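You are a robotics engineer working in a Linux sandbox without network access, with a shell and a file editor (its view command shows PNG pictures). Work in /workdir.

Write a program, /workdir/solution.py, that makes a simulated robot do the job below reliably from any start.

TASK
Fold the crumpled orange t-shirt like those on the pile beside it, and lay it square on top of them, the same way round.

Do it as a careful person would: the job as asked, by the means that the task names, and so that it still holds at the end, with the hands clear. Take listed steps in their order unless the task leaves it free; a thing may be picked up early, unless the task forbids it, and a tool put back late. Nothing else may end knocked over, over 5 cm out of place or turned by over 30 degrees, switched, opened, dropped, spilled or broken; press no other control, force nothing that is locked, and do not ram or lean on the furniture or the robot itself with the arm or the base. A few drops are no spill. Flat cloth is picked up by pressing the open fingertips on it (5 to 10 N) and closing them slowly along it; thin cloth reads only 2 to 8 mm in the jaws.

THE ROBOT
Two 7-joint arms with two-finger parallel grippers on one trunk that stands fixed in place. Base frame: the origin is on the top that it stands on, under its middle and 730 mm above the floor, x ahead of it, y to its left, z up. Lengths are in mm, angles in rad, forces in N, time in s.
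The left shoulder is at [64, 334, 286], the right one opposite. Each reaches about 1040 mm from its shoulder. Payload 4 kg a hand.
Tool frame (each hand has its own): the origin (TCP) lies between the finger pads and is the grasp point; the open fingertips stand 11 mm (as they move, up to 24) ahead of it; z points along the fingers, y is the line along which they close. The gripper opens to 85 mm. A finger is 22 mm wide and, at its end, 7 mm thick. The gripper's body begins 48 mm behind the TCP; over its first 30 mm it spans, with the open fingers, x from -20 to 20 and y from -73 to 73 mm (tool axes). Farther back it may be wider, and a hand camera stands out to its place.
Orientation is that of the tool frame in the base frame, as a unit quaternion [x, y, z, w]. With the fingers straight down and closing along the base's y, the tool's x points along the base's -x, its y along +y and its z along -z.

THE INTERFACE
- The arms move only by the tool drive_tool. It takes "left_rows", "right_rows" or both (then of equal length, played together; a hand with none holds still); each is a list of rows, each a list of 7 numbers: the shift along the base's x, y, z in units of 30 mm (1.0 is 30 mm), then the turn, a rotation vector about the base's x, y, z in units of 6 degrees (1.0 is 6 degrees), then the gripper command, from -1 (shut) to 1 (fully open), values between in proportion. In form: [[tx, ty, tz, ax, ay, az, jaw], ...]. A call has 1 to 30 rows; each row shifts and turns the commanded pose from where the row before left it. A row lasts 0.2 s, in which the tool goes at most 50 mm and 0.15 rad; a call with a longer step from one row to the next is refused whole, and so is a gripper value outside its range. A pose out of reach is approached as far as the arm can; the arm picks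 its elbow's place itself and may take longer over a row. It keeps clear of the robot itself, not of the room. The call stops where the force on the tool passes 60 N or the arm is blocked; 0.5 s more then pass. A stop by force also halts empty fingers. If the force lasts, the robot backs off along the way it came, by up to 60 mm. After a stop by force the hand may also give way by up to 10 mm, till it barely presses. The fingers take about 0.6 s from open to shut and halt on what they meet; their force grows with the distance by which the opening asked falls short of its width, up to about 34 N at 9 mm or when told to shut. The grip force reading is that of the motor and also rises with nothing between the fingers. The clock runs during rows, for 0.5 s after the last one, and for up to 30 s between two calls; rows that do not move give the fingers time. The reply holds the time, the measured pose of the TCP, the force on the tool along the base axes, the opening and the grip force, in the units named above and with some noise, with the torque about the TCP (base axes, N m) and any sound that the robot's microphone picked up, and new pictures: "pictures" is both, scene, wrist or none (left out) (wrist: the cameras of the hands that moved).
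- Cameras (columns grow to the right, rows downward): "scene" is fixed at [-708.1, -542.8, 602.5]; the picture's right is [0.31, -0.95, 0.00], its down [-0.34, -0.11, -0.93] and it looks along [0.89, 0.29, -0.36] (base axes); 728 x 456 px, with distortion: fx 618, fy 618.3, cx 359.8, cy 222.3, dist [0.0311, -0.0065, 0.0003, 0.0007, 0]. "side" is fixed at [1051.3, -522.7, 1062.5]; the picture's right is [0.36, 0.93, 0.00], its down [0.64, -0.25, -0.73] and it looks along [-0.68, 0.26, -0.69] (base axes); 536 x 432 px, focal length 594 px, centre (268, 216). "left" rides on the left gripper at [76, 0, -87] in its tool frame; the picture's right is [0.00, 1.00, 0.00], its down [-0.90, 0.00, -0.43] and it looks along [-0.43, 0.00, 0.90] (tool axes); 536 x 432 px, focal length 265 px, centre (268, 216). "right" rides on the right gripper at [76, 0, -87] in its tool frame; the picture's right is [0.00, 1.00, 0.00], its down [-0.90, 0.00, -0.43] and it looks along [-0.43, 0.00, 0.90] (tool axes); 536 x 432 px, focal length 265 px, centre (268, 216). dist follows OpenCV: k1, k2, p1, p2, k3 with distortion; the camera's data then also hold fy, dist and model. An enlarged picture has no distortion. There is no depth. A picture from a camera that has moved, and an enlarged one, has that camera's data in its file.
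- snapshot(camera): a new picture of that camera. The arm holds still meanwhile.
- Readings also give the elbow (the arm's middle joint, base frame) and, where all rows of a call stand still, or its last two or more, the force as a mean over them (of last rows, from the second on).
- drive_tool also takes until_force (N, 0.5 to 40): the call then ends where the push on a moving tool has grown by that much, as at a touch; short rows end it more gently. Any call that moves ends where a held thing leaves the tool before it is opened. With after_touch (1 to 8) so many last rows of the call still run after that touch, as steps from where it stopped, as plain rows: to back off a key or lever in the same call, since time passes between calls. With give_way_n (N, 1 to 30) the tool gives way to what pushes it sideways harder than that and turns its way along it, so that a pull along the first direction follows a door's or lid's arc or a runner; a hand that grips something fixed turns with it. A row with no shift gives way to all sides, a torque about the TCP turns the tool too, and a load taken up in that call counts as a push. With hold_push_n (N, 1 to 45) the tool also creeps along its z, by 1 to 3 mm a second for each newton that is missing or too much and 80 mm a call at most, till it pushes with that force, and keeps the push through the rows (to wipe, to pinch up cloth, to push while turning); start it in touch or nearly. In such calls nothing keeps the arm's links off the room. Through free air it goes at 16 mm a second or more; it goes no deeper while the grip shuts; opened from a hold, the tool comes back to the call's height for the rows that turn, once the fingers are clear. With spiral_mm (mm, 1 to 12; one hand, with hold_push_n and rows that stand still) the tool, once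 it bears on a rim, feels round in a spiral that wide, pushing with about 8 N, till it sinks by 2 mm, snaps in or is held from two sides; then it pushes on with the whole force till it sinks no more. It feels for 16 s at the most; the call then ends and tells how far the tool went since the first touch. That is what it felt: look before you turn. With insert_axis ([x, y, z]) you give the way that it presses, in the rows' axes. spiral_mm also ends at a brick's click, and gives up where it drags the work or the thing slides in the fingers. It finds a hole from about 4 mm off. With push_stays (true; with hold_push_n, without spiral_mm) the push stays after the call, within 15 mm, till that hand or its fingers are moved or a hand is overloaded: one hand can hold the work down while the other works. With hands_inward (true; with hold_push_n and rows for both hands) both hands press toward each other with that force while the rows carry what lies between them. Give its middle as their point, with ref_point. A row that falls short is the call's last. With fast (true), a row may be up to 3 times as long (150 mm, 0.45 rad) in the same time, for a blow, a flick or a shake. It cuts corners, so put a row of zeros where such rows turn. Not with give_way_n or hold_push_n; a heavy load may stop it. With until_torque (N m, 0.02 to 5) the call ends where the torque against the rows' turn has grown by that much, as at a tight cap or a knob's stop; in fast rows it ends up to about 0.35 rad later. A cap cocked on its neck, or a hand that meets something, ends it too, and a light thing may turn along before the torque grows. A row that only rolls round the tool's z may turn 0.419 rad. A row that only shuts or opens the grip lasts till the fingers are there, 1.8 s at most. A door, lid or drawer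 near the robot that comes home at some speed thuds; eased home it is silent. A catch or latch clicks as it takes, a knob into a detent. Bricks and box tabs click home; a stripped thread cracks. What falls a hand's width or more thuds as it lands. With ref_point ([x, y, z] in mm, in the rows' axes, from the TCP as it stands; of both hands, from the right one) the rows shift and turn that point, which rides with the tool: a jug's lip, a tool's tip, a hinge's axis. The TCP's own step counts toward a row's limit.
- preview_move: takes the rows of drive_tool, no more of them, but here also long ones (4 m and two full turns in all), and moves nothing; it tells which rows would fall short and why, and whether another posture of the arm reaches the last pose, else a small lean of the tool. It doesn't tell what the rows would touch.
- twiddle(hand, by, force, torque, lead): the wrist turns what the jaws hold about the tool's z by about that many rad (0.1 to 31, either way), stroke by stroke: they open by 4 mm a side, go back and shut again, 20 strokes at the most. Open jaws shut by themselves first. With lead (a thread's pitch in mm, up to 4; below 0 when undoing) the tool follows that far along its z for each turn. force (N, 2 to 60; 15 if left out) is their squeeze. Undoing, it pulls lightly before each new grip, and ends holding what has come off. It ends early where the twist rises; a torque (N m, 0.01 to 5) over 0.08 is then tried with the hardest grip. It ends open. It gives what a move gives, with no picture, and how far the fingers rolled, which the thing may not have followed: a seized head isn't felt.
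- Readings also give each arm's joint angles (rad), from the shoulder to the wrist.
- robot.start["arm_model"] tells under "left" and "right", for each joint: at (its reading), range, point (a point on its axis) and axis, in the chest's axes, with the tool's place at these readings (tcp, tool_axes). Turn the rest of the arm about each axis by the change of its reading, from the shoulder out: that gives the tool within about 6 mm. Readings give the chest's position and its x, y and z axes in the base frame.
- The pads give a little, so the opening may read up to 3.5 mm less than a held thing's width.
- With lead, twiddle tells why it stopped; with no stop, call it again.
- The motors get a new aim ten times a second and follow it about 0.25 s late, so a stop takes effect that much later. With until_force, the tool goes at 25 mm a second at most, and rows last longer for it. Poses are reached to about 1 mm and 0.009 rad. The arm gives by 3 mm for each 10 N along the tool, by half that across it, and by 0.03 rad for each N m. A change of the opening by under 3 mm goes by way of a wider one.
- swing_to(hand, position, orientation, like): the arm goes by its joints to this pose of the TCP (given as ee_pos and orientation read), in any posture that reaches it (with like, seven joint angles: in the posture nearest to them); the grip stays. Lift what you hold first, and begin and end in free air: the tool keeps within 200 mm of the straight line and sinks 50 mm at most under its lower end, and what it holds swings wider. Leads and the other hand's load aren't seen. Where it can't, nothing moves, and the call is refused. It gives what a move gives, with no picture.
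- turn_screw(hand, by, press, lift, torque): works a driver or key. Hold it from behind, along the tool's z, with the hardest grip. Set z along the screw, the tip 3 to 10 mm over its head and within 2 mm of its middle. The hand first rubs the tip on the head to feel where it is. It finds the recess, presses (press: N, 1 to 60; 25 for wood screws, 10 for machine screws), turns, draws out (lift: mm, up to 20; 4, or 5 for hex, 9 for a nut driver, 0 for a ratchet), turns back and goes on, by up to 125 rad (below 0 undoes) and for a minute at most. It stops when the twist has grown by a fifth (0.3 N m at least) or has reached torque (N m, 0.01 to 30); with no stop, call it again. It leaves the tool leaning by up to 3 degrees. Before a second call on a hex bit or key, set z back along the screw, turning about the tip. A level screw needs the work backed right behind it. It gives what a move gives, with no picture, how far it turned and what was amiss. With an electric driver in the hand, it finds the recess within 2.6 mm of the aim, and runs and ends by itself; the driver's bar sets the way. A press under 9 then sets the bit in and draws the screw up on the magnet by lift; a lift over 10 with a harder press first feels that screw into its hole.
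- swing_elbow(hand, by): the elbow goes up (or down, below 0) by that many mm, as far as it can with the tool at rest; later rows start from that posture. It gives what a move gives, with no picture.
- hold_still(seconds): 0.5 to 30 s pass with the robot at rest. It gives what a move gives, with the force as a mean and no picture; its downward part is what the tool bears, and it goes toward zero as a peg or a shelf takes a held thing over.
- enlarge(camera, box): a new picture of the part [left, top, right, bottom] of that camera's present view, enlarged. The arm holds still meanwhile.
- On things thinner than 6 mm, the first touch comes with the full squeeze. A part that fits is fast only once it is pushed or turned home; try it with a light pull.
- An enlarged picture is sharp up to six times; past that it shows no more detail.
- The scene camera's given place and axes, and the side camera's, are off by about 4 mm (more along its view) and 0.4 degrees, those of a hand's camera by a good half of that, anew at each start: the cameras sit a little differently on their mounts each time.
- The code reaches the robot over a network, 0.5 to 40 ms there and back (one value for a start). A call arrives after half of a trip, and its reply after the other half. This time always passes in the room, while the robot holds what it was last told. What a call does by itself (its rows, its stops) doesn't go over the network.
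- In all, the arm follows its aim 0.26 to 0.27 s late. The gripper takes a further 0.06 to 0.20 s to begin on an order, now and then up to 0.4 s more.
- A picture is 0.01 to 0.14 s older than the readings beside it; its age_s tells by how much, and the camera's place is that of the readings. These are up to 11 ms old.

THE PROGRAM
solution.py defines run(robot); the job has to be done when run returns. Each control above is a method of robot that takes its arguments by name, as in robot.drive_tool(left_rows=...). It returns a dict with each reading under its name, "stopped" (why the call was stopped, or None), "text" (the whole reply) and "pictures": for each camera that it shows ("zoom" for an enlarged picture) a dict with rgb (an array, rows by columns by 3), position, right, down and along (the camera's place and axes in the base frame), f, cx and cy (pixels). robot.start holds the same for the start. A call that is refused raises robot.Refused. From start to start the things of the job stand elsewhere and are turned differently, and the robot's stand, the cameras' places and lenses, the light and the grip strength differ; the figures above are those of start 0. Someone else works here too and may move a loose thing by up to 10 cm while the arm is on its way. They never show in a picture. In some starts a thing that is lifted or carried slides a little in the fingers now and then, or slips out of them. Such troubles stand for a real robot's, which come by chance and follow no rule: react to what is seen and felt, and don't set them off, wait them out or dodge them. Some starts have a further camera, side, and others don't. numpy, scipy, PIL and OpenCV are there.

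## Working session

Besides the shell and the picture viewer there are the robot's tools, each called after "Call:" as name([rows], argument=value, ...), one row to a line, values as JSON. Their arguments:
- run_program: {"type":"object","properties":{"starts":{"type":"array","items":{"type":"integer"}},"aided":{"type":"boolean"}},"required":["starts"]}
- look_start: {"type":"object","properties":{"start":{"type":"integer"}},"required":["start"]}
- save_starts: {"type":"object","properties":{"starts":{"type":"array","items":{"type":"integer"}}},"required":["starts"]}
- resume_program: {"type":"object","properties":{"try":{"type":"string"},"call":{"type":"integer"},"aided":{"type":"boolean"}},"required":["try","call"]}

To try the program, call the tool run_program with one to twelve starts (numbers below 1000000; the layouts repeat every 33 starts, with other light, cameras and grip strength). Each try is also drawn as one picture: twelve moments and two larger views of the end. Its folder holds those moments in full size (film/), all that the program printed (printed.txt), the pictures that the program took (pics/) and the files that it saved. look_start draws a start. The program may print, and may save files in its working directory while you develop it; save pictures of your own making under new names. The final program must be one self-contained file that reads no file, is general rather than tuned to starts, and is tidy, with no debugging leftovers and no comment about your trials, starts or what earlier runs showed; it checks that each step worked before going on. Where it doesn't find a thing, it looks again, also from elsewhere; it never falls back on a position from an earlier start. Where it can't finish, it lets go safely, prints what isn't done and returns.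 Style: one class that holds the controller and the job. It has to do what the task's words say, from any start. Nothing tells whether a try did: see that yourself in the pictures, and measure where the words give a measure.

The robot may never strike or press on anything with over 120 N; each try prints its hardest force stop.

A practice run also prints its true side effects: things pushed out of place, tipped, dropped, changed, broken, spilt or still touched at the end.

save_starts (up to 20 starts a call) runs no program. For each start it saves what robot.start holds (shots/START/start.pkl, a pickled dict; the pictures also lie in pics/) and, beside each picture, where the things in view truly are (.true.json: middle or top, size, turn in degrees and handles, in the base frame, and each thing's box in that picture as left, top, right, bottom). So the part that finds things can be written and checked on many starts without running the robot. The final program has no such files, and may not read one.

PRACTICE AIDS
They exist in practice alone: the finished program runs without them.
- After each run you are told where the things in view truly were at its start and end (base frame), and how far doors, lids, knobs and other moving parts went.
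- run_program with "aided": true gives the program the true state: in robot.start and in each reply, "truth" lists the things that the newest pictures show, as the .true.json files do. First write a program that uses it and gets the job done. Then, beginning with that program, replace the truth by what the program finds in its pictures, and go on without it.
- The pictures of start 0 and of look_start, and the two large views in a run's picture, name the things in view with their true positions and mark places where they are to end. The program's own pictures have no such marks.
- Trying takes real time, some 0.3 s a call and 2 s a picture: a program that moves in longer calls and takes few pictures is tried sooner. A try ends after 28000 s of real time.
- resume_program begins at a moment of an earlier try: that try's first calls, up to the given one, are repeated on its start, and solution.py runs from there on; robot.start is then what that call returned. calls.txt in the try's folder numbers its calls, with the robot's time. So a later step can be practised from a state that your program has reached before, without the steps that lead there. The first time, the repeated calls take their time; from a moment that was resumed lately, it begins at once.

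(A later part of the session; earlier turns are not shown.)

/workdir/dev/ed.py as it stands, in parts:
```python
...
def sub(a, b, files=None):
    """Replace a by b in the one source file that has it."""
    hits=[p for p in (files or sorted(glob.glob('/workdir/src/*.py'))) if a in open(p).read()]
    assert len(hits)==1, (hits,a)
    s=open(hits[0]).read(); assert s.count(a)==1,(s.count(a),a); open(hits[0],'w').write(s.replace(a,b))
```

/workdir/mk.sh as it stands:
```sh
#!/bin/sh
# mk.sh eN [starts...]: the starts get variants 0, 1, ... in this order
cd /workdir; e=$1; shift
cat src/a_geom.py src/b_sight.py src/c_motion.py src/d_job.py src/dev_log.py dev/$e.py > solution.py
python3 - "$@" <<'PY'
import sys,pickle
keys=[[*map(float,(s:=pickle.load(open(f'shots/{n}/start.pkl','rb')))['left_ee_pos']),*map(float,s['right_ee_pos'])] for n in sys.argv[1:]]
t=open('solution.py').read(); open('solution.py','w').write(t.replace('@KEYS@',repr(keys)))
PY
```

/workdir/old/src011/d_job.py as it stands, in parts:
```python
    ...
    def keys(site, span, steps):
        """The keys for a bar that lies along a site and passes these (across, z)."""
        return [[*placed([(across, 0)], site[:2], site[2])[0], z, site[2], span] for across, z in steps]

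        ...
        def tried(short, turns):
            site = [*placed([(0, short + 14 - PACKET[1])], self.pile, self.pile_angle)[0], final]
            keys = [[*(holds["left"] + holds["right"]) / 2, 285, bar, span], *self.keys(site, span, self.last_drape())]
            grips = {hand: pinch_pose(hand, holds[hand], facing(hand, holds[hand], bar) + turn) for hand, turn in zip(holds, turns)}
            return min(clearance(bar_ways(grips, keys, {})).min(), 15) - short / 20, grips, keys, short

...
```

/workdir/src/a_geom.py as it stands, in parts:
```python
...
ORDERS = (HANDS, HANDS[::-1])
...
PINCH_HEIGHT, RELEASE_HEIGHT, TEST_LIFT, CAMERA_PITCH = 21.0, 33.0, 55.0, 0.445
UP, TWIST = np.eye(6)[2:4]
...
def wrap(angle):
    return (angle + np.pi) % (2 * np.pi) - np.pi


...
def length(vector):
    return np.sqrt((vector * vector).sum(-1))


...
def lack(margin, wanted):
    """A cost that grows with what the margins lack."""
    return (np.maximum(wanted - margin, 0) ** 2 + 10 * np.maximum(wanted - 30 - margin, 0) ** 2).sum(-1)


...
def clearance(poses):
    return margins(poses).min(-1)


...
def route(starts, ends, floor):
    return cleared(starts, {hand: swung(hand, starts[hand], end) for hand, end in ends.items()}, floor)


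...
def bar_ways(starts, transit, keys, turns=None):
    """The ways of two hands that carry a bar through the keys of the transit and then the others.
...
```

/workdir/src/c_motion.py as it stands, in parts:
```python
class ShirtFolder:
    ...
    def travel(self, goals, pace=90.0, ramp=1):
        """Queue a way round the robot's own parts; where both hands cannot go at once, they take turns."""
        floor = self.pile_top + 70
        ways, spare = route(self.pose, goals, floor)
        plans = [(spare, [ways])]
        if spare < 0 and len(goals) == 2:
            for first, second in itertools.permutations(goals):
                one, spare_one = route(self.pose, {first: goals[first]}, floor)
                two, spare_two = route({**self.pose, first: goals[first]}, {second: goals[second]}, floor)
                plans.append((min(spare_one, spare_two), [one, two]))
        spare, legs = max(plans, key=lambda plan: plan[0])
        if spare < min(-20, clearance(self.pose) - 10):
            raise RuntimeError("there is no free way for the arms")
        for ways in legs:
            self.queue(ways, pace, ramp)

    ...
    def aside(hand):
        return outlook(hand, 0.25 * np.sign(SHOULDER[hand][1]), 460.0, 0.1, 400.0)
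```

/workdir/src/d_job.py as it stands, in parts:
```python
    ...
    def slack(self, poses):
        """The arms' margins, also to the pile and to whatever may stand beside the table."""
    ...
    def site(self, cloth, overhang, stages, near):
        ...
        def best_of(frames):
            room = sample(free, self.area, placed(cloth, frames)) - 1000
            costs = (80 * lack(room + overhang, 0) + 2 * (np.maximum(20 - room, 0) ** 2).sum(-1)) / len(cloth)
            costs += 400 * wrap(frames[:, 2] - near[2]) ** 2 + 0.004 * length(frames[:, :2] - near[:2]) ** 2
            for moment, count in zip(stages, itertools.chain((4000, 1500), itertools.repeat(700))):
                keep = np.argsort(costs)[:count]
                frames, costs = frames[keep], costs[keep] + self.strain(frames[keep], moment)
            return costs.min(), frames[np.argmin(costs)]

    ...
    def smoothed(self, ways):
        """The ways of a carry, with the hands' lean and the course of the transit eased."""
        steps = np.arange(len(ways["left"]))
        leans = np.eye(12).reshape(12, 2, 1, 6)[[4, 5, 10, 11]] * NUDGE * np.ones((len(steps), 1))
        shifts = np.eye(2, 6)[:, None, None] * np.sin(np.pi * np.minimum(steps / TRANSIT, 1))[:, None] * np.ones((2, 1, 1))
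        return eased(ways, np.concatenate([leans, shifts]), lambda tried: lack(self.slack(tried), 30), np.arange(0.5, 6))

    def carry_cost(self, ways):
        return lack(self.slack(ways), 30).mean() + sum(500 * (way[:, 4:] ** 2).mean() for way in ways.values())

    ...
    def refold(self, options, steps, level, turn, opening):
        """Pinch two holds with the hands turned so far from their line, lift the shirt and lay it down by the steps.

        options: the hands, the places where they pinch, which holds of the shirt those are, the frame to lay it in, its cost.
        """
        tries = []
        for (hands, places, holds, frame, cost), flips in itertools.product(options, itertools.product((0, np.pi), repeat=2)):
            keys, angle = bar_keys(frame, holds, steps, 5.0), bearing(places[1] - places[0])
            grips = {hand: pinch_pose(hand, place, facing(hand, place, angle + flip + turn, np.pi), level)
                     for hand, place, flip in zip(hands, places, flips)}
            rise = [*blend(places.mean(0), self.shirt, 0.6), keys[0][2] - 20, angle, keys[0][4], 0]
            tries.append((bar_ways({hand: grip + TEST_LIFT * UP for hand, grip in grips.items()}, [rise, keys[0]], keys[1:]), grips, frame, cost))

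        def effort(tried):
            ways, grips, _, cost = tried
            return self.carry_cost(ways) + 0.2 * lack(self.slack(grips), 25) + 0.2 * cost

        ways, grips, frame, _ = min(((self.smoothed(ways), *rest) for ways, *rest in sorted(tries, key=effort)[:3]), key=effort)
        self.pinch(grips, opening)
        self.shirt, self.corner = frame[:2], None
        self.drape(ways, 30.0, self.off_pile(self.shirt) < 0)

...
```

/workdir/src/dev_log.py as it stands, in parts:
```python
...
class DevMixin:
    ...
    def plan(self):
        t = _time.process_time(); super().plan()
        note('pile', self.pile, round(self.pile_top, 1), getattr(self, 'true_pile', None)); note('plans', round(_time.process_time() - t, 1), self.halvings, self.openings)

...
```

```bash
cd /workdir && cat dev/pl.py dev/ed.py; python3 - <<'E'
import sys; sys.path.insert(0,'dev')
from ed import *
E
```

```text
"""Planning alone, on the true table; draws the plans."""
import sys,os,time,importlib.util,io
sys.path.insert(0,'/workdir/dev')
import mock, numpy as np, cv2
spec=importlib.util.spec_from_file_location('S','/workdir/solution.py'); S=importlib.util.module_from_spec(spec); spec.loader.exec_module(S)
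np.set_printoptions(precision=2,suppress=True,linewidth=200)
def folder(s):
    x,y,a=mock.LAY[s]; a=np.radians(a); tb=lambda p:(np.asarray(p,float)-(x,y))@mock.R2(a)
    f=S.ShirtFolder.__new__(S.ShirtFolder); f.area=S.grid((300,0),900,5.); T=tb(mock.TABLE)
    m=np.zeros(f.area.shape[:2],np.uint8); cv2.fillPoly(m,[((T-f.area[0,0])/5).round().astype(np.int32)[:,::-1]],1); f.table=S.depth_inside(m>0,5.)
    f.pile=np.array([*tb((0,0)),S.wrap(np.pi-a)]); f.pile_top=62.; f.openings={}; f.halvings={}; f.T=T; return f
def poses(frame,moment):
    P={}
    for h,(u,v,z,t,_) in moment.items():
        xy=S.placed([(u,v)],frame)[0]; yaw=S.facing(h,xy,frame[2]+t,2.6); P[h]=S.posed(h,xy,z,yaw) if z else S.pinch_pose(h,xy,yaw)
    return P
if __name__=='__main__':
  tiles=[]
  for s in map(int,sys.argv[1:]):
    f=folder(s); calls=[]; base=S.ShirtFolder.site
    def site(self,cloth,over,stages,near):
        r=base(self,cloth,over,stages,near); calls.append((r,cloth,stages)); return r
    f.site=site.__get__(f); t=time.time(); f.plan(); t=time.time()-t
    px=lambda q:(np.stack([750-q[...,1],900-q[...,0]],-1)/3.4).astype(np.int32)
    im=np.full((310,440,3),60,np.uint8); cv2.fillPoly(im,[px(f.T)],(120,165,200))
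    cv2.fillPoly(im,[px(S.placed(S.PACKET*np.array([(1,1),(1,-1),(-1,-1),(-1,1)]),f.pile))],(30,60,150))
    for c in ((60,330),(60,-330),(0,0)): cv2.circle(im,tuple(map(int,px(np.array(c,float)))),14,(230,230,230),-1)
    hv=min(f.halvings.values(),key=lambda v:v[0]); op=min(f.openings.values(),key=lambda v:v[0])
    print(s,'t %.1f'%t,'halvings',[round(v[0]) for v in f.halvings.values()],'openings',{k:round(v[0]) for k,v in f.openings.items()})
    for name,frame,col in (('trail',op[1],(0,200,200)),('diag',op[2],(255,0,0)),('half',hv[1],(0,130,0))):
        (cost,_),cloth,stages=[c for c in calls if c[0][1] is frame][0]
        poly={'diag':np.vstack([(172,-200),(172,-92),(216,-103),(270,-9),S.SHOULDERS,(-270,-9)]),'half':S.HALVED,'trail':np.array([(0,0),(0,370.)])}[name]
        cv2.polylines(im,[px(S.placed(poly,frame))],name=='half',col,2); out=[]
        for m in stages:
            P=poses(frame,m); sl=f.slack(P); out.append('%d(m%d@%d l%.1f)'%(f.strain(frame[None],m)[0],sl.min(),sl.argmin(),max(S.length(p[4:]) for p in P.values())))
            for h,p in P.items(): cv2.putText(im,h[0].upper() if p[2]<30 else h[0],tuple(map(int,px(p)+(-4,4))),0,.42,tuple(c*.7 for c in col),1)
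        print('    ',name,round(cost),*out)
    cv2.putText(im,str(s),(4,18),0,.6,(0,255,0),2); tiles.append(im)
  while len(tiles)%4: tiles.append(0*tiles[0])
  cv2.imwrite('/workdir/dev/o.png',np.vstack([np.hstack(tiles[i:i+4]) for i in range(0,len(tiles),4)]))
import glob
def sub(a, b, files=None):
    """Replace a by b in the one source file that has it."""
    hits=[p for p in (files or sorted(glob.glob('/workdir/src/*.py'))) if a in open(p).read()]
    assert len(hits)==1, (hits,a)
    s=open(hits[0]).read(); assert s.count(a)==1,(s.count(a),a); open(hits[0],'w').write(s.replace(a,b))
```

```bash
cd /workdir && python3 - <<'E'
import sys; sys.path.insert(0,'dev')
from ed import *
sub("""            costs += 400 * wrap(frames[:, 2] - near[2]) ** 2 + 0.004 * length(frames[:, :2] - near[:2]) ** 2
""","""            turn = np.abs(wrap(frames[:, 2] - near[2]))
            costs += 400 * turn ** 2 + 20000 * np.maximum(turn - 1.8, 0) ** 2 + 0.004 * length(frames[:, :2] - near[:2]) ** 2
""")
E
./mk.sh e11; python3 dev/pl.py 27 17 0 24 2 4 11 19 29 3 1 23
```

```text
27 t 2.1 halvings [3716, 17702] openings {'right': 23291, 'left': 20571}
     trail 1129 101(m37@15 l0.1) 34(m50@1 l0.1) 438(m41@0 l0.5)
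     diag 1740 101(m29@62 l0.0) 1181(m14@51 l0.2) 0(m52@18 l0.0)
     half 2007 265(m29@77 l0.0) 25(m40@14 l0.1) 59(m32@68 l0.0) 465(m29@46 l0.1)
17 t 2.2 halvings [3911, 12150] openings {'right': 14860, 'left': 12236}
     trail 1131 9(m37@60 l0.0) 6(m37@24 l0.0) 233(m53@2 l0.4)
     diag 7194 750(m18@67 l0.2) 2127(m10@52 l0.7) 1734(m12@36 l0.3)
     half 1808 338(m27@0 l0.1) 19(m52@14 l0.1) 0(m57@68 l0.0) 294(m31@46 l0.1)
0 t 2.1 halvings [6872, 16868] openings {'right': 32806, 'left': 42291}
     trail 1171 248(m31@54 l0.0) 35(m35@31 l0.0) 248(m53@2 l0.4)
     diag 24763 5640(m-3@52 l0.0) 8058(m4@33 l0.0) 427(m35@36 l0.5)
     half 4906 1295(m16@77 l0.0) 727(m23@68 l0.1) 101(m29@68 l0.0) 1411(m31@46 l0.1)
24 t 2.1 halvings [32263, 31222] openings {'right': 68646, 'left': 102442}
     trail 3246 509(m29@61 l0.0) 74(m31@14 l0.0) 239(m53@2 l0.4)
     diag 33137 5604(m-3@52 l0.1) 11688(m1@33 l0.0) 633(m36@36 l0.5)
     half 20005 2144(m9@76 l0.0) 5244(m-2@14 l0.2) 1632(m7@40 l0.0) 9147(m41@18 l0.5)
2 t 2.1 halvings [4178, 4560] openings {'right': 28189, 'left': 32322}
     trail 405 0(m101@71 l0.0) 0(m115@31 l0.0) 282(m43@0 l0.4)
     diag 23606 0(m60@16 l0.0) 6676(m-3@69 l0.0) 16763(m66@14 l0.0)
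     half 1687 2(m49@1 l0.0) 228(m24@14 l0.0) 67(m32@68 l0.0) 175(m27@46 l0.1)
4 t 2.2 halvings [2280, 3099] openings {'right': 3519, 'left': 5116}
     trail 445 0(m104@61 l0.0) 0(m120@31 l0.0) 283(m43@0 l0.4)
     diag 794 0(m88@16 l0.0) 103(m32@69 l0.0) 232(m87@14 l0.0)
     half 639 34(m34@43 l0.0) 0(m39@60 l0.0) 100(m30@70 l0.0) 0(m71@20 l0.0)
11 t 2.3 halvings [2742, 3800] openings {'right': 3675, 'left': 4738}
     trail 442 0(m101@61 l0.0) 0(m125@31 l0.0) 283(m43@0 l0.4)
     diag 490 0(m93@16 l0.0) 2(m38@70 l0.0) 2(m85@14 l0.0)
     half 543 20(m35@43 l0.0) 0(m39@60 l0.0) 0(m56@5 l0.0) 0(m72@20 l0.0)
19 t 2.4 halvings [6264, 6924] openings {'right': 6947, 'left': 7890}
     trail 461 0(m79@34 l0.0) 0(m87@5 l0.0) 290(m43@0 l0.4)
     diag 221 0(m41@32 l0.0) 33(m38@54 l0.1) 6(m41@0 l0.1)
     half 491 0(m39@78 l0.0) 0(m84@19 l0.0) 56(m41@0 l0.2) 1(m58@2 l0.0)
29 t 2.5 halvings [4595, 5201] openings {'right': 5227, 'left': 6224}
     trail 458 0(m71@34 l0.0) 0(m75@31 l0.0) 283(m43@0 l0.4)
     diag 175 11(m36@32 l0.0) 24(m38@54 l0.1) 4(m42@0 l0.1)
     half 374 17(m35@43 l0.0) 0(m74@53 l0.0) 4(m43@0 l0.1) 0(m64@2 l0.0)
3 t 2.5 halvings [7560, 8207] openings {'right': 8364, 'left': 9301}
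     trail 554 1(m87@34 l0.0) 0(m92@5 l0.0) 319(m41@0 l0.5)
     diag 249 0(m79@32 l0.0) 40(m38@54 l0.1) 5(m42@0 l0.1)
     half 631 0(m40@78 l0.0) 0(m147@44 l0.0) 103(m41@0 l0.3) 4(m56@0 l0.1)
1 t 2.5 halvings [33694, 34565] openings {'right': 35076, 'left': 35217}
     trail 1367 0(m95@53 l0.0) 0(m145@23 l0.0) 733(m41@0 l0.7)
     diag 15 0(m53@1 l0.0) 0(m39@54 l0.0) 0(m53@18 l0.0)
     half 878 0(m58@40 l0.0) 1(m38@61 l0.0) 51(m41@18 l0.2) 19(m43@18 l0.1)
23 t 2.5 halvings [42978, 43444] openings {'right': 43816, 'left': 44005}
     trail 738 1(m65@53 l0.0) 0(m106@23 l0.0) 372(m41@0 l0.5)
     diag 99 12(m50@1 l0.0) 0(m40@52 l0.0) 4(m43@18 l0.1)
     half 829 0(m68@40 l0.0) 0(m41@61 l0.0) 1(m38@54 l0.0) 11(m54@18 l0.1)
```

View /workdir/dev/o.png

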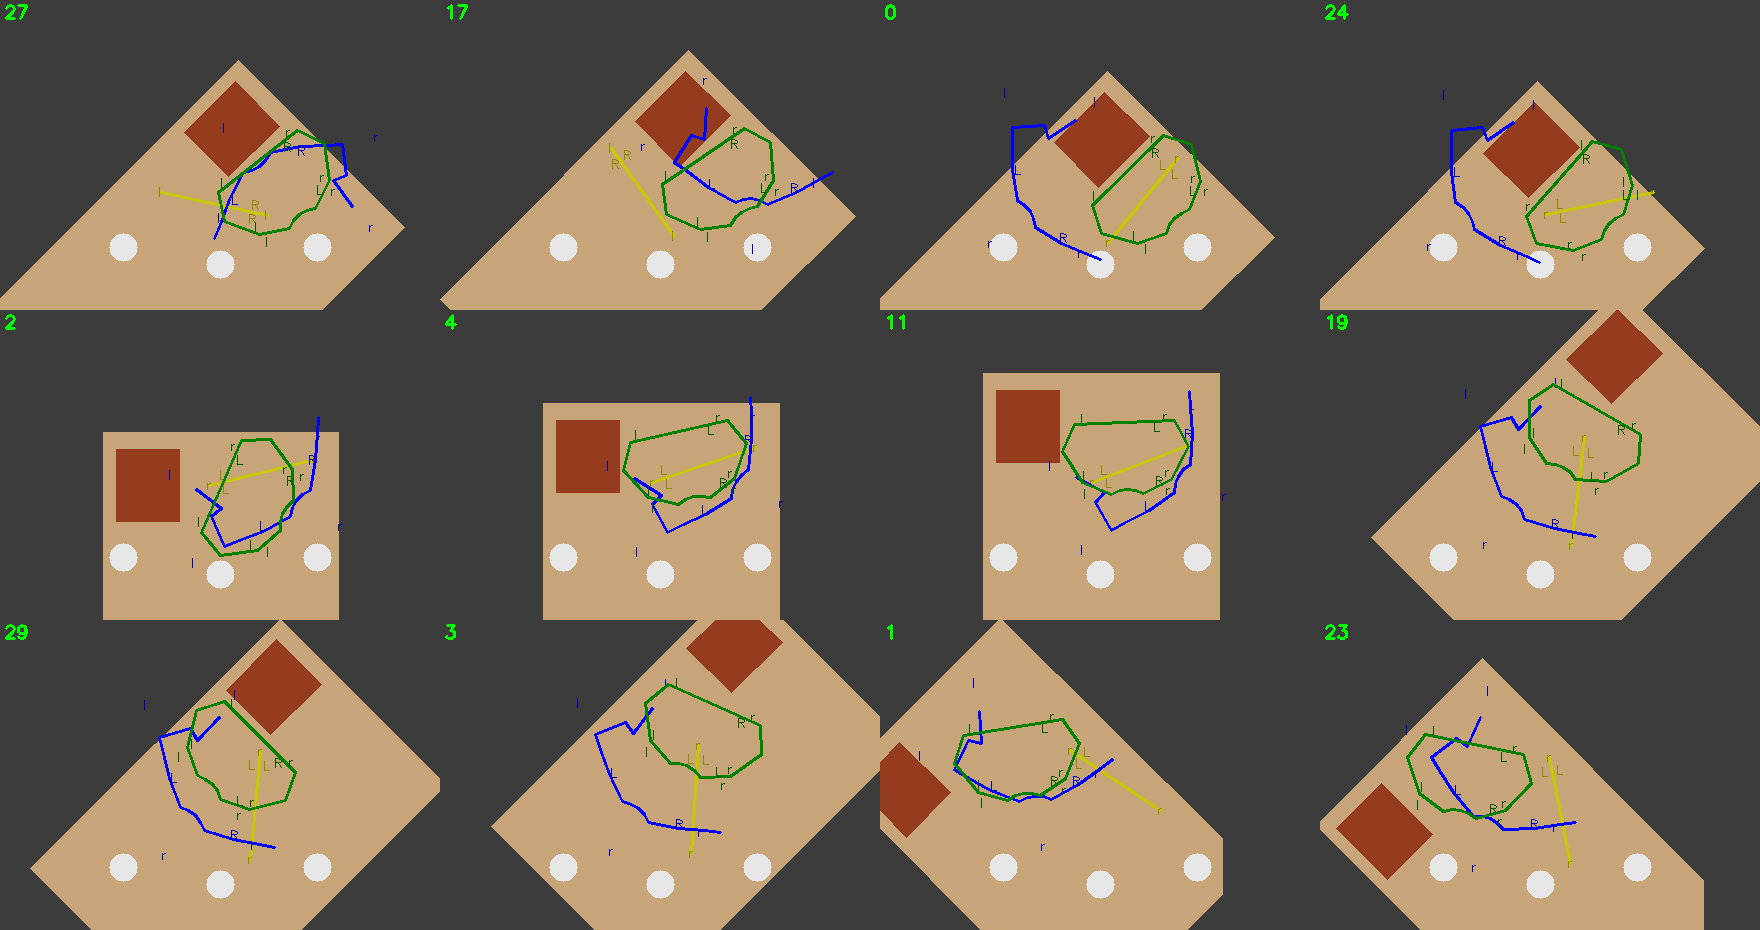

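```bash
cd /workdir && (python3 dev/ri.py 27 0 > /tmp/a.txt 2>&1 &  python3 dev/ri.py 17 24 > /tmp/b.txt 2>&1; wait); cat /tmp/a.txt /tmp/b.txt; for s in 27 0 17 24; do grep -E "STAGE|option|drape|TROUBLE" /tmp/mock/$s/log.txt | cut -c1-220; done
```

```text
['pick_up', 'spread', 'halve', 'lay_on_pile']
start 27: t=98 awake=72 calls=35 wall=11 {(13, 23): -17} [(8, (0, 23), 0.33, 75), (23, (0, 35), 0.14, 155), (18, (5, 40), 0.67, 333)]
['pick_up', 'spread', 'halve', 'lay_on_pile']
start 0: t=94 awake=67 calls=36 wall=10 {(18, 35): -5} [(-13, (30, 55), 0.91, 306), (-3, (0, 53), 0.14, 154), (17, (5, 40), 0.7, 336)]
Going on from a new look: there is no free way for the arms
['pick_up', 'spread', 'halve', 'lay_on_pile']
start 17: t=78 awake=50 calls=29 wall=10 {(22, 23): -6, (23, 23): -5} [(41, (22, 0), 0.41, 158), (-5, (0, 23), 0.25, 139)]
['pick_up', 'spread', 'halve', 'lay_on_pile']
start 24: t=100 awake=72 calls=36 wall=12 {(18, 35): -9} [(-8, (30, 55), 0.78, 147), (7, (0, 53), 0.36, 157), (16, (6, 40), 0.65, 340)]
STAGE pick_up [0.0]
STAGE spread ['right']
    option ['left', 'right'] [[280.8, -319.2, 0.9], [108.0, -540.8, 1.6]] -> [[592.4, -58.9, 0.1], [123.1, -93.8, 0.1]] 184 57 8.0 [0, 23]
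  drape ['left', 'right'] least margin 8.0 at (np.int64(0), np.int64(23)) lean 0.33
STAGE halve [array([277.17,  28.19,   2.34]), np.True_, 0.0]
    option ['left', 'right'] [[337.7, 166.7, -0.8], [137.1, -28.6, -0.8]] -> [[126.6, -128.2, 0.7], [295.2, -345.4, 0.7]] 2 2 23.0 [0, 35]
    option ['right', 'left'] [[337.7, 166.7, 2.3], [137.1, -28.6, -0.8]] -> [[288.7, -71.0, 0.2], [229.1, 197.4, -2.9]] 1020 47 17.0 [44, 63]
    option ['left', 'right'] [[337.7, 166.7, -0.8], [137.1, -28.6, 2.3]] -> [[126.6, -128.2, 0.7], [295.2, -345.4, 3.8]] 109099 336 6.0 [34, 23]
  drape ['left', 'right'] least margin 23.0 at (np.int64(0), np.int64(35)) lean 0.14
STAGE lay_on_pile [array([ 238.12, -214.39,   -2.48]), 0.0]
    option ['left', 'right'] [[244.4, -343.9, 0.7], [397.3, -224.8, 0.7]] -> [[324.6, -45.4, -0.8], [458.1, -179.4, -0.8]] 1062 86 18.0 [5, 40]
    option ['left', 'right'] [[244.4, -343.9, -2.5], [397.3, -224.8, 0.7]] -> [[324.6, -45.4, -3.9], [458.1, -179.4, -0.8]] 10098 292 1.0 [34, 5]
    option ['right', 'left'] [[247.4, -341.5, 0.7], [397.3, -224.8, 0.7]] -> [[324.6, -45.4, -0.8], [458.1, -179.4, -0.8]] 15193 420 -32.0 [0, 40]
  drape ['left', 'right'] least margin 18.0 at (np.int64(5), np.int64(40)) lean 0.67
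STAGE pick_up [0.0]
STAGE spread ['right']
    option ['left', 'right'] [[293.7, -229.4, -0.8], [74.0, -24.4, 1.7]] -> [[533.7, 10.9, -0.1], [55.6, 61.6, -0.1]] 15361 329 -13.0 [30, 55]
  drape ['left', 'right'] least margin -13.0 at (np.int64(30), np.int64(55)) lean 0.91
STAGE halve [array([235.31, 153.82,   2.16]), np.True_, 0.0]
    option ['left', 'right'] [[320.5, 278.5, -1.0], [87.2, 123.7, -1.0]] -> [[97.9, -119.3, 0.8], [291.3, -314.8, 0.8]] 99 60 -3.0 [0, 53]
    option ['right', 'left'] [[320.3, 278.8, -1.0], [88.6, 121.5, -1.0]] -> [[82.1, -118.9, 0.9], [290.5, -298.3, 0.9]] 7685 1490 -49.0 [21, 41]
    option ['right', 'left'] [[320.3, 278.8, -1.0], [88.6, 121.5, -4.1]] -> [[82.1, -118.9, 0.9], [290.5, -298.3, -2.3]] 7723 1419 -47.0 [20, 41]
  drape ['left', 'right'] least margin -3.0 at (np.int64(0), np.int64(53)) lean 0.14
STAGE lay_on_pile [array([ 224.77, -205.14,   -2.31]), 0.0]
    option ['left', 'right'] [[252.8, -331.8, 0.8], [383.7, -187.9, 0.8]] -> [[283.8, -5.6, -0.8], [418.1, -139.6, -0.8]] 1515 84 17.0 [5, 40]
    option ['left', 'right'] [[252.8, -331.8, -2.3], [383.7, -187.9, 0.8]] -> [[283.8, -5.6, -3.9], [418.1, -139.6, -0.8]] 11381 267 3.0 [34, 5]
    option ['right', 'left'] [[255.5, -328.8, 0.8], [383.7, -187.9, 0.8]] -> [[283.8, -5.6, -0.8], [418.1, -139.6, -0.8]] 11257 8921 -58.0 [27, 40]
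  drape ['left', 'right'] least margin 17.0 at (np.int64(5), np.int64(40)) lean 0.7
STAGE pick_up [0.0]
STAGE spread ['left']
    option ['right', 'left'] [[296.6, 55.5, 1.4], [278.1, 335.4, 0.7]] -> [[437.3, -194.5, 2.5], [75.8, 101.3, -0.7]] 4 4 41.0 [22, 0]
  drape ['right', 'left'] least margin 41.0 at (np.int64(22), np.int64(0)) lean 0.41
STAGE halve [array([271.23,  84.24,   1.58]), np.True_, 0.0]
    option ['left', 'right'] [[410.6, 142.7, -1.6], [130.7, 139.8, -1.6]] -> [[143.6, -129.1, 0.6], [298.8, -356.0, 0.6]] 303 76 -5.0 [0, 23]
    option ['right', 'left'] [[410.6, 142.7, 1.6], [130.7, 137.2, -1.6]] -> [[303.7, -92.0, 0.2], [244.1, 176.4, -2.9]] 45 33 14.0 [0, 51]
    option ['right', 'left'] [[410.6, 142.7, 1.6], [130.7, 137.2, 1.6]] -> [[303.7, -92.0, 0.2], [244.1, 176.4, 0.2]] 157 55 8.0 [0, 23]
  drape ['left', 'right'] least margin -5.0 at (np.int64(0), np.int64(23)) lean 0.25
STAGE lay_on_pile [array([ 252.49, -223.3 ,   -2.54]), 0.0]
    option ['left', 'right'] [[251.4, -352.5, 0.6], [409.0, -244.6, 0.6]] -> [[361.9, -83.3, -0.8], [494.4, -215.6, -0.8]] 896 89 20.0 [6, 40]
    option ['left', 'right'] [[251.4, -352.5, -2.5], [409.0, -244.6, 0.6]] -> [[361.9, -83.3, -3.9], [494.4, -215.6, -0.8]] 9038 311 -0.0 [34, 5]
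    option ['right', 'left'] [[288.9, -69.9, 0.6], [130.7, -178.2, 0.6]] -> [[636.8, -72.3, -0.8], [504.7, 59.6, -0.8]] 21651 34 16.0 [64, 53]
TROUBLE there is no free way for the arms
STAGE pick_up [0.0]
STAGE spread ['right']
    option ['left', 'right'] [[193.8, -72.8, -1.4], [246.8, -382.9, 2.6]] -> [[525.7, 10.9, -3.2], [47.6, 61.6, -0.1]] 3527 364 -8.0 [30, 55]
  drape ['left', 'right'] least margin -8.0 at (np.int64(30), np.int64(55)) lean 0.78
STAGE halve [array([227.29, 153.82,   2.16]), np.True_, 0.0]
    option ['left', 'right'] [[312.7, 278.2, -1.0], [79.2, 123.7, -1.0]] -> [[75.2, -100.2, 0.8], [280.0, -283.8, 0.8]] 374 41 7.0 [0, 53]
    option ['right', 'left'] [[312.2, 278.9, -1.0], [80.6, 121.5, -1.0]] -> [[71.2, -104.2, 0.8], [276.0, -287.8, 0.8]] 8004 1286 -42.0 [20, 41]
    option ['right', 'left'] [[312.2, 278.9, -1.0], [80.6, 121.5, -4.1]] -> [[71.2, -104.2, 0.8], [276.0, -287.8, -2.3]] 8015 1345 -43.0 [20, 41]
  drape ['left', 'right'] least margin 7.0 at (np.int64(0), np.int64(53)) lean 0.36
STAGE lay_on_pile [array([ 209.2 , -174.25,   -2.28]), 0.0]
    option ['left', 'right'] [[241.2, -300.1, 0.9], [365.9, -153.8, 0.9]] -> [[251.3, 26.1, -0.8], [383.4, -106.6, -0.8]] 2428 83 16.0 [6, 40]
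    option ['right', 'left'] [[243.9, -297.0, 0.9], [365.9, -153.8, 0.9]] -> [[251.3, 26.1, -0.8], [383.4, -106.6, -0.8]] 8963 2368 -43.0 [30, 40]
    option ['left', 'right'] [[241.2, -300.1, -2.3], [365.9, -153.8, 0.9]] -> [[251.3, 26.1, -3.9], [383.4, -106.6, -0.8]] 13497 251 2.0 [34, 5]
  drape ['left', 'right'] least margin 16.0 at (np.int64(6), np.int64(40)) lean 0.65
```

```bash
cd /workdir && python3 - <<'E'
import sys; sys.path.insert(0,'dev')
from ed import *
sub("""            tries.append((bar_ways({hand: grip + TEST_LIFT * UP for hand, grip in grips.items()}, [rise, keys[0]], keys[1:]), grips, frame, cost))

        def effort(tried):
            ways, grips, _, cost = tried
            return self.carry_cost(ways) + 0.2 * lack(self.slack(grips), 25) + 0.2 * cost

        ways, grips, frame, _ = min(((self.smoothed(ways), *rest) for ways, *rest in sorted(tries, key=effort)[:3]), key=effort)
""","""            ways = bar_ways({hand: grip + TEST_LIFT * UP for hand, grip in grips.items()}, [rise, keys[0]], keys[1:])
            tries.append((0.05 * self.carry_cost(ways) + 0.2 * (cost + lack(self.slack(grips), 25)), ways, grips, frame))
        tries = [(cost, self.smoothed(ways), grips, frame) for cost, ways, grips, frame in sorted(tries, key=lambda tried: tried[0])[:3]]
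        _, ways, grips, frame = min(tries, key=lambda tried: tried[0] + self.carry_cost(tried[1]))
""")
E
./mk.sh e11; (python3 dev/ri.py 17 2 1 > /tmp/a.txt 2>&1 &  python3 dev/ri.py 19 23 4 > /tmp/b.txt 2>&1; wait); cat /tmp/a.txt /tmp/b.txt
```

```text
Going on from a new look: there is no free way for the arms
['pick_up', 'spread', 'halve', 'lay_on_pile']
start 17: t=78 awake=50 calls=29 wall=10 {(22, 23): -6, (23, 23): -5} [(41, (22, 0), 0.41, 158), (-5, (0, 23), 0.25, 139)]
['pick_up', 'spread', 'halve', 'lay_on_pile']
start 2: t=93 awake=66 calls=34 wall=11 {(1, 23): -16, (2, 23): -15} [(23, (34, 69), 0.19, 109), (29, (54, 15), 0.07, 272), (27, (30, 40), 0.66, 222)]
['pick_up', 'spread', 'halve', 'lay_on_pile']
start 1: t=96 awake=71 calls=35 wall=11 {(32, 18): -3} [(27, (34, 23), 0.3, 268), (33, (0, 23), 0.08, 339), (-3, (34, 0), 1.57, 282)]
['pick_up', 'spread', 'halve', 'lay_on_pile']
start 19: t=91 awake=64 calls=34 wall=10 {} [(17, (29, 55), 0.14, 228), (41, (33, 0), 0.19, 266), (23, (35, 71), 0.89, 428)]
['pick_up', 'spread', 'halve', 'lay_on_pile']
start 23: t=97 awake=70 calls=35 wall=11 {} [(22, (34, 15), 0.11, 239), (36, (34, 40), 0.04, 303), (26, (39, 12), 1.15, 231)]
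['pick_up', 'spread', 'halve', 'lay_on_pile']
start 4: t=91 awake=64 calls=34 wall=11 {(1, 23): -24, (2, 23): -23} [(29, (31, 70), 0.02, 184), (24, (35, 70), 0.06, 242), (29, (30, 40), 0.64, 266)]
```

```bash
cd /workdir && sed -n '/STAGE lay_on_pile/,$p' /tmp/mock/17/log.txt | cut -c1-220 | head -30; grep -B8 "STAGE lay_on" /tmp/mock/17/log.txt | cut -c1-200
```

```text
STAGE lay_on_pile [array([ 252.49, -223.3 ,   -2.54]), 0.0]
    option ['left', 'right'] [[251.4, -352.5, 0.6], [409.0, -244.6, 0.6]] -> [[361.9, -83.3, -0.8], [494.4, -215.6, -0.8]] 896 89 20.0 [6, 40]
    option ['left', 'right'] [[251.4, -352.5, -2.5], [409.0, -244.6, 0.6]] -> [[361.9, -83.3, -3.9], [494.4, -215.6, -0.8]] 9038 311 -0.0 [34, 5]
    option ['right', 'left'] [[288.9, -69.9, 0.6], [130.7, -178.2, 0.6]] -> [[636.8, -72.3, -0.8], [504.7, 59.6, -0.8]] 21651 34 16.0 [64, 53]
TROUBLE there is no free way for the arms
SHOT trouble 28
#29 [9 t=77.7 cpu 0.8] hold_still n=0 {}
     l [506. 444. 400.] [0.25 0.1  0.02] err [ 0. -0.  0.] 0.0 F[0, 0, 0] w24.0 g0.0 q[0 0 0 0 0 0 0] E0
     r [ 208. -246.  380.] [0.52 0.21 0.12] err [0. 0. 0.] 0.0 F[0, 0, 0] w85.0 g0.0 q[0 0 0 0 0 0 0] E0
     TRUTH {'centre': [271.0, -209.0, 3.0], 'own_corners': [[266.0, -414.0, 3.0], [77.0, -139.0, 3.0], [146.0, -33.0, 3.0], [389.0, -388.0, 3.0]], 'neck': [179.0, -271.0, 3.0], 'corners': [[45.0, -103.0, 0.0], [287.0, -4
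#30 [9 t=78.4 cpu 0.0] drive_tool n=1 {'pictures': 'wrist'}
     l [506. 444. 400.] [0.25 0.1  0.02] err [ 0. -0.  0.] 0.0 F[0, 0, 0] w24.0 g0.0 q[0 0 0 0 0 0 0] E0
     r [ 207. -245.  380.] [0.52 0.23 0.13] err [-0. -0.  0.] 0.0 F[0, 0, 0] w85.0 g0.0 q[0 0 0 0 0 0 0] E0
     TRUTH {'centre': [271.0, -209.0, 3.0], 'own_corners': [[266.0, -414.0, 3.0], [77.0, -139.0, 3.0], [146.0, -33.0, 3.0], [389.0, -388.0, 3.0]], 'neck': [179.0, -271.0, 3.0], 'corners': [[45.0, -103.0, 0.0], [287.0, -4
SHOT after lay_on_pile 30
  > find_print (array([ 253.67, -223.54,   -2.55]), np.float32(0.26013836))
  extents [[-130.0, 96.0], [-131.0, 97.0], [-130.0, 97.0], [-130.0, 98.0], [-129.0, 99.0]] widths [[-210.0, 217.0], [-211.0, 217.0], [-208.0, 215.0], [-166.0, 169.0]] abcdn [[-165.0, 96.0], [169.0, 99.0], [218.0, -17.0],
  > find_print (array([ 253.67, -223.54,   -2.55]), np.float32(0.26013836))
#28 [9 t=77.2 cpu 0.1] drive_tool n=11 {'pictures': 'wrist', 'fast': True}
     l [506. 444. 400.] [0.25 0.1  0.02] err [ 0. -0.  0.] 0.0 F[0, 0, 0] w24.0 g0.0 q[0 0 0 0 0 0 0] E0
     r [ 208. -246.  380.] [0.52 0.21 0.12] err [0. 0. 0.] 0.0 F[0, 0, 0] w85.0 g0.0 q[0 0 0 0 0 0 0] E0
     TRUTH {'centre': [271.0, -209.0, 3.0], 'own_corners': [[266.0, -414.0, 3.0], [77.0, -139.0, 3.0], [146.0, -33.0, 3.0], [389.0, -388.0, 3.0]], 'neck': [179.0, -271.0, 3.0], 'corners': [[45.0, -103
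SHOT after halve 28
  > find_print (array([ 252.49, -223.3 ,   -2.54]), np.float32(0.26567748))
  extents [[-130.0, 96.0], [-131.0, 96.0], [-131.0, 96.0], [-131.0, 96.0], [-131.0, 97.0]] widths [[-212.0, 216.0], [-212.0, 216.0], [-209.0, 213.0], [-164.0, 169.0]] abcdn [[-165.0, 97.0], [169.0, 97
  > find_print (array([ 252.49, -223.3 ,   -2.54]), np.float32(0.26567748))
STAGE lay_on_pile [array([ 252.49, -223.3 ,   -2.54]), 0.0]
```

```bash
cd /workdir && python3 - <<'E'
import sys; sys.path.insert(0,'dev')
from ed import *
sub("""        floor = self.pile_top + 70
        ways, spare = route(self.pose, goals, floor)
        plans = [(spare, [ways])]
        if spare < 0 and len(goals) == 2:
            for first, second in itertools.permutations(goals):
                one, spare_one = route(self.pose, {first: goals[first]}, floor)
                two, spare_two = route({**self.pose, first: goals[first]}, {second: goals[second]}, floor)
                plans.append((min(spare_one, spare_two), [one, two]))
        spare, legs = max(plans, key=lambda plan: plan[0])
        if spare < min(-20, clearance(self.pose) - 10):
""","""        ends, turns = {**self.pose, **goals}, ORDERS if len(goals) == 2 else ()
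        options = [[goals], *([{first: ends[first]}, {second: ends[second]}] for first, second in turns),
                   *([{second: self.aside(second)}, {first: ends[first]}, {second: ends[second]}] for first, second in turns)]
        spare, legs, enough = -np.inf, [], min(0, clearance(self.pose) - 5, clearance(ends) - 5)
        for option in options:
            poses, tried = self.pose, []
            for leg in option:
                tried.append(route(poses, leg, self.pile_top + 70))
                poses = {**poses, **leg}
            spare, legs = max((spare, legs), (min(least for _, least in tried), [ways for ways, _ in tried]), key=lambda plan: plan[0])
            if spare >= enough:
                break
        if spare < min(-20, clearance(self.pose) - 10):
""")
E
./mk.sh e11; (python3 dev/ri.py 17 2 > /tmp/a.txt 2>&1 &  python3 dev/ri.py 27 24 > /tmp/b.txt 2>&1; wait); cat /tmp/a.txt /tmp/b.txt
```

```text
['pick_up', 'spread', 'halve', 'lay_on_pile']
start 17: t=101 awake=73 calls=37 wall=11 {(22, 23): -6, (23, 23): -5} [(41, (22, 0), 0.41, 158), (-5, (0, 23), 0.25, 139), (20, (6, 40), 0.69, 336)]
['pick_up', 'spread', 'halve', 'lay_on_pile']
start 2: t=93 awake=66 calls=34 wall=11 {(1, 23): -16, (2, 23): -15} [(23, (34, 69), 0.19, 109), (29, (54, 15), 0.07, 272), (27, (30, 40), 0.66, 222)]
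['pick_up', 'spread', 'halve', 'lay_on_pile']
start 27: t=98 awake=72 calls=35 wall=11 {(13, 23): -17} [(8, (0, 23), 0.33, 75), (23, (0, 35), 0.14, 155), (18, (5, 40), 0.67, 333)]
['pick_up', 'spread', 'halve', 'lay_on_pile']
start 24: t=100 awake=72 calls=36 wall=12 {(18, 35): -9} [(-8, (30, 55), 0.78, 147), (7, (0, 53), 0.36, 157), (16, (6, 40), 0.65, 340)]
```

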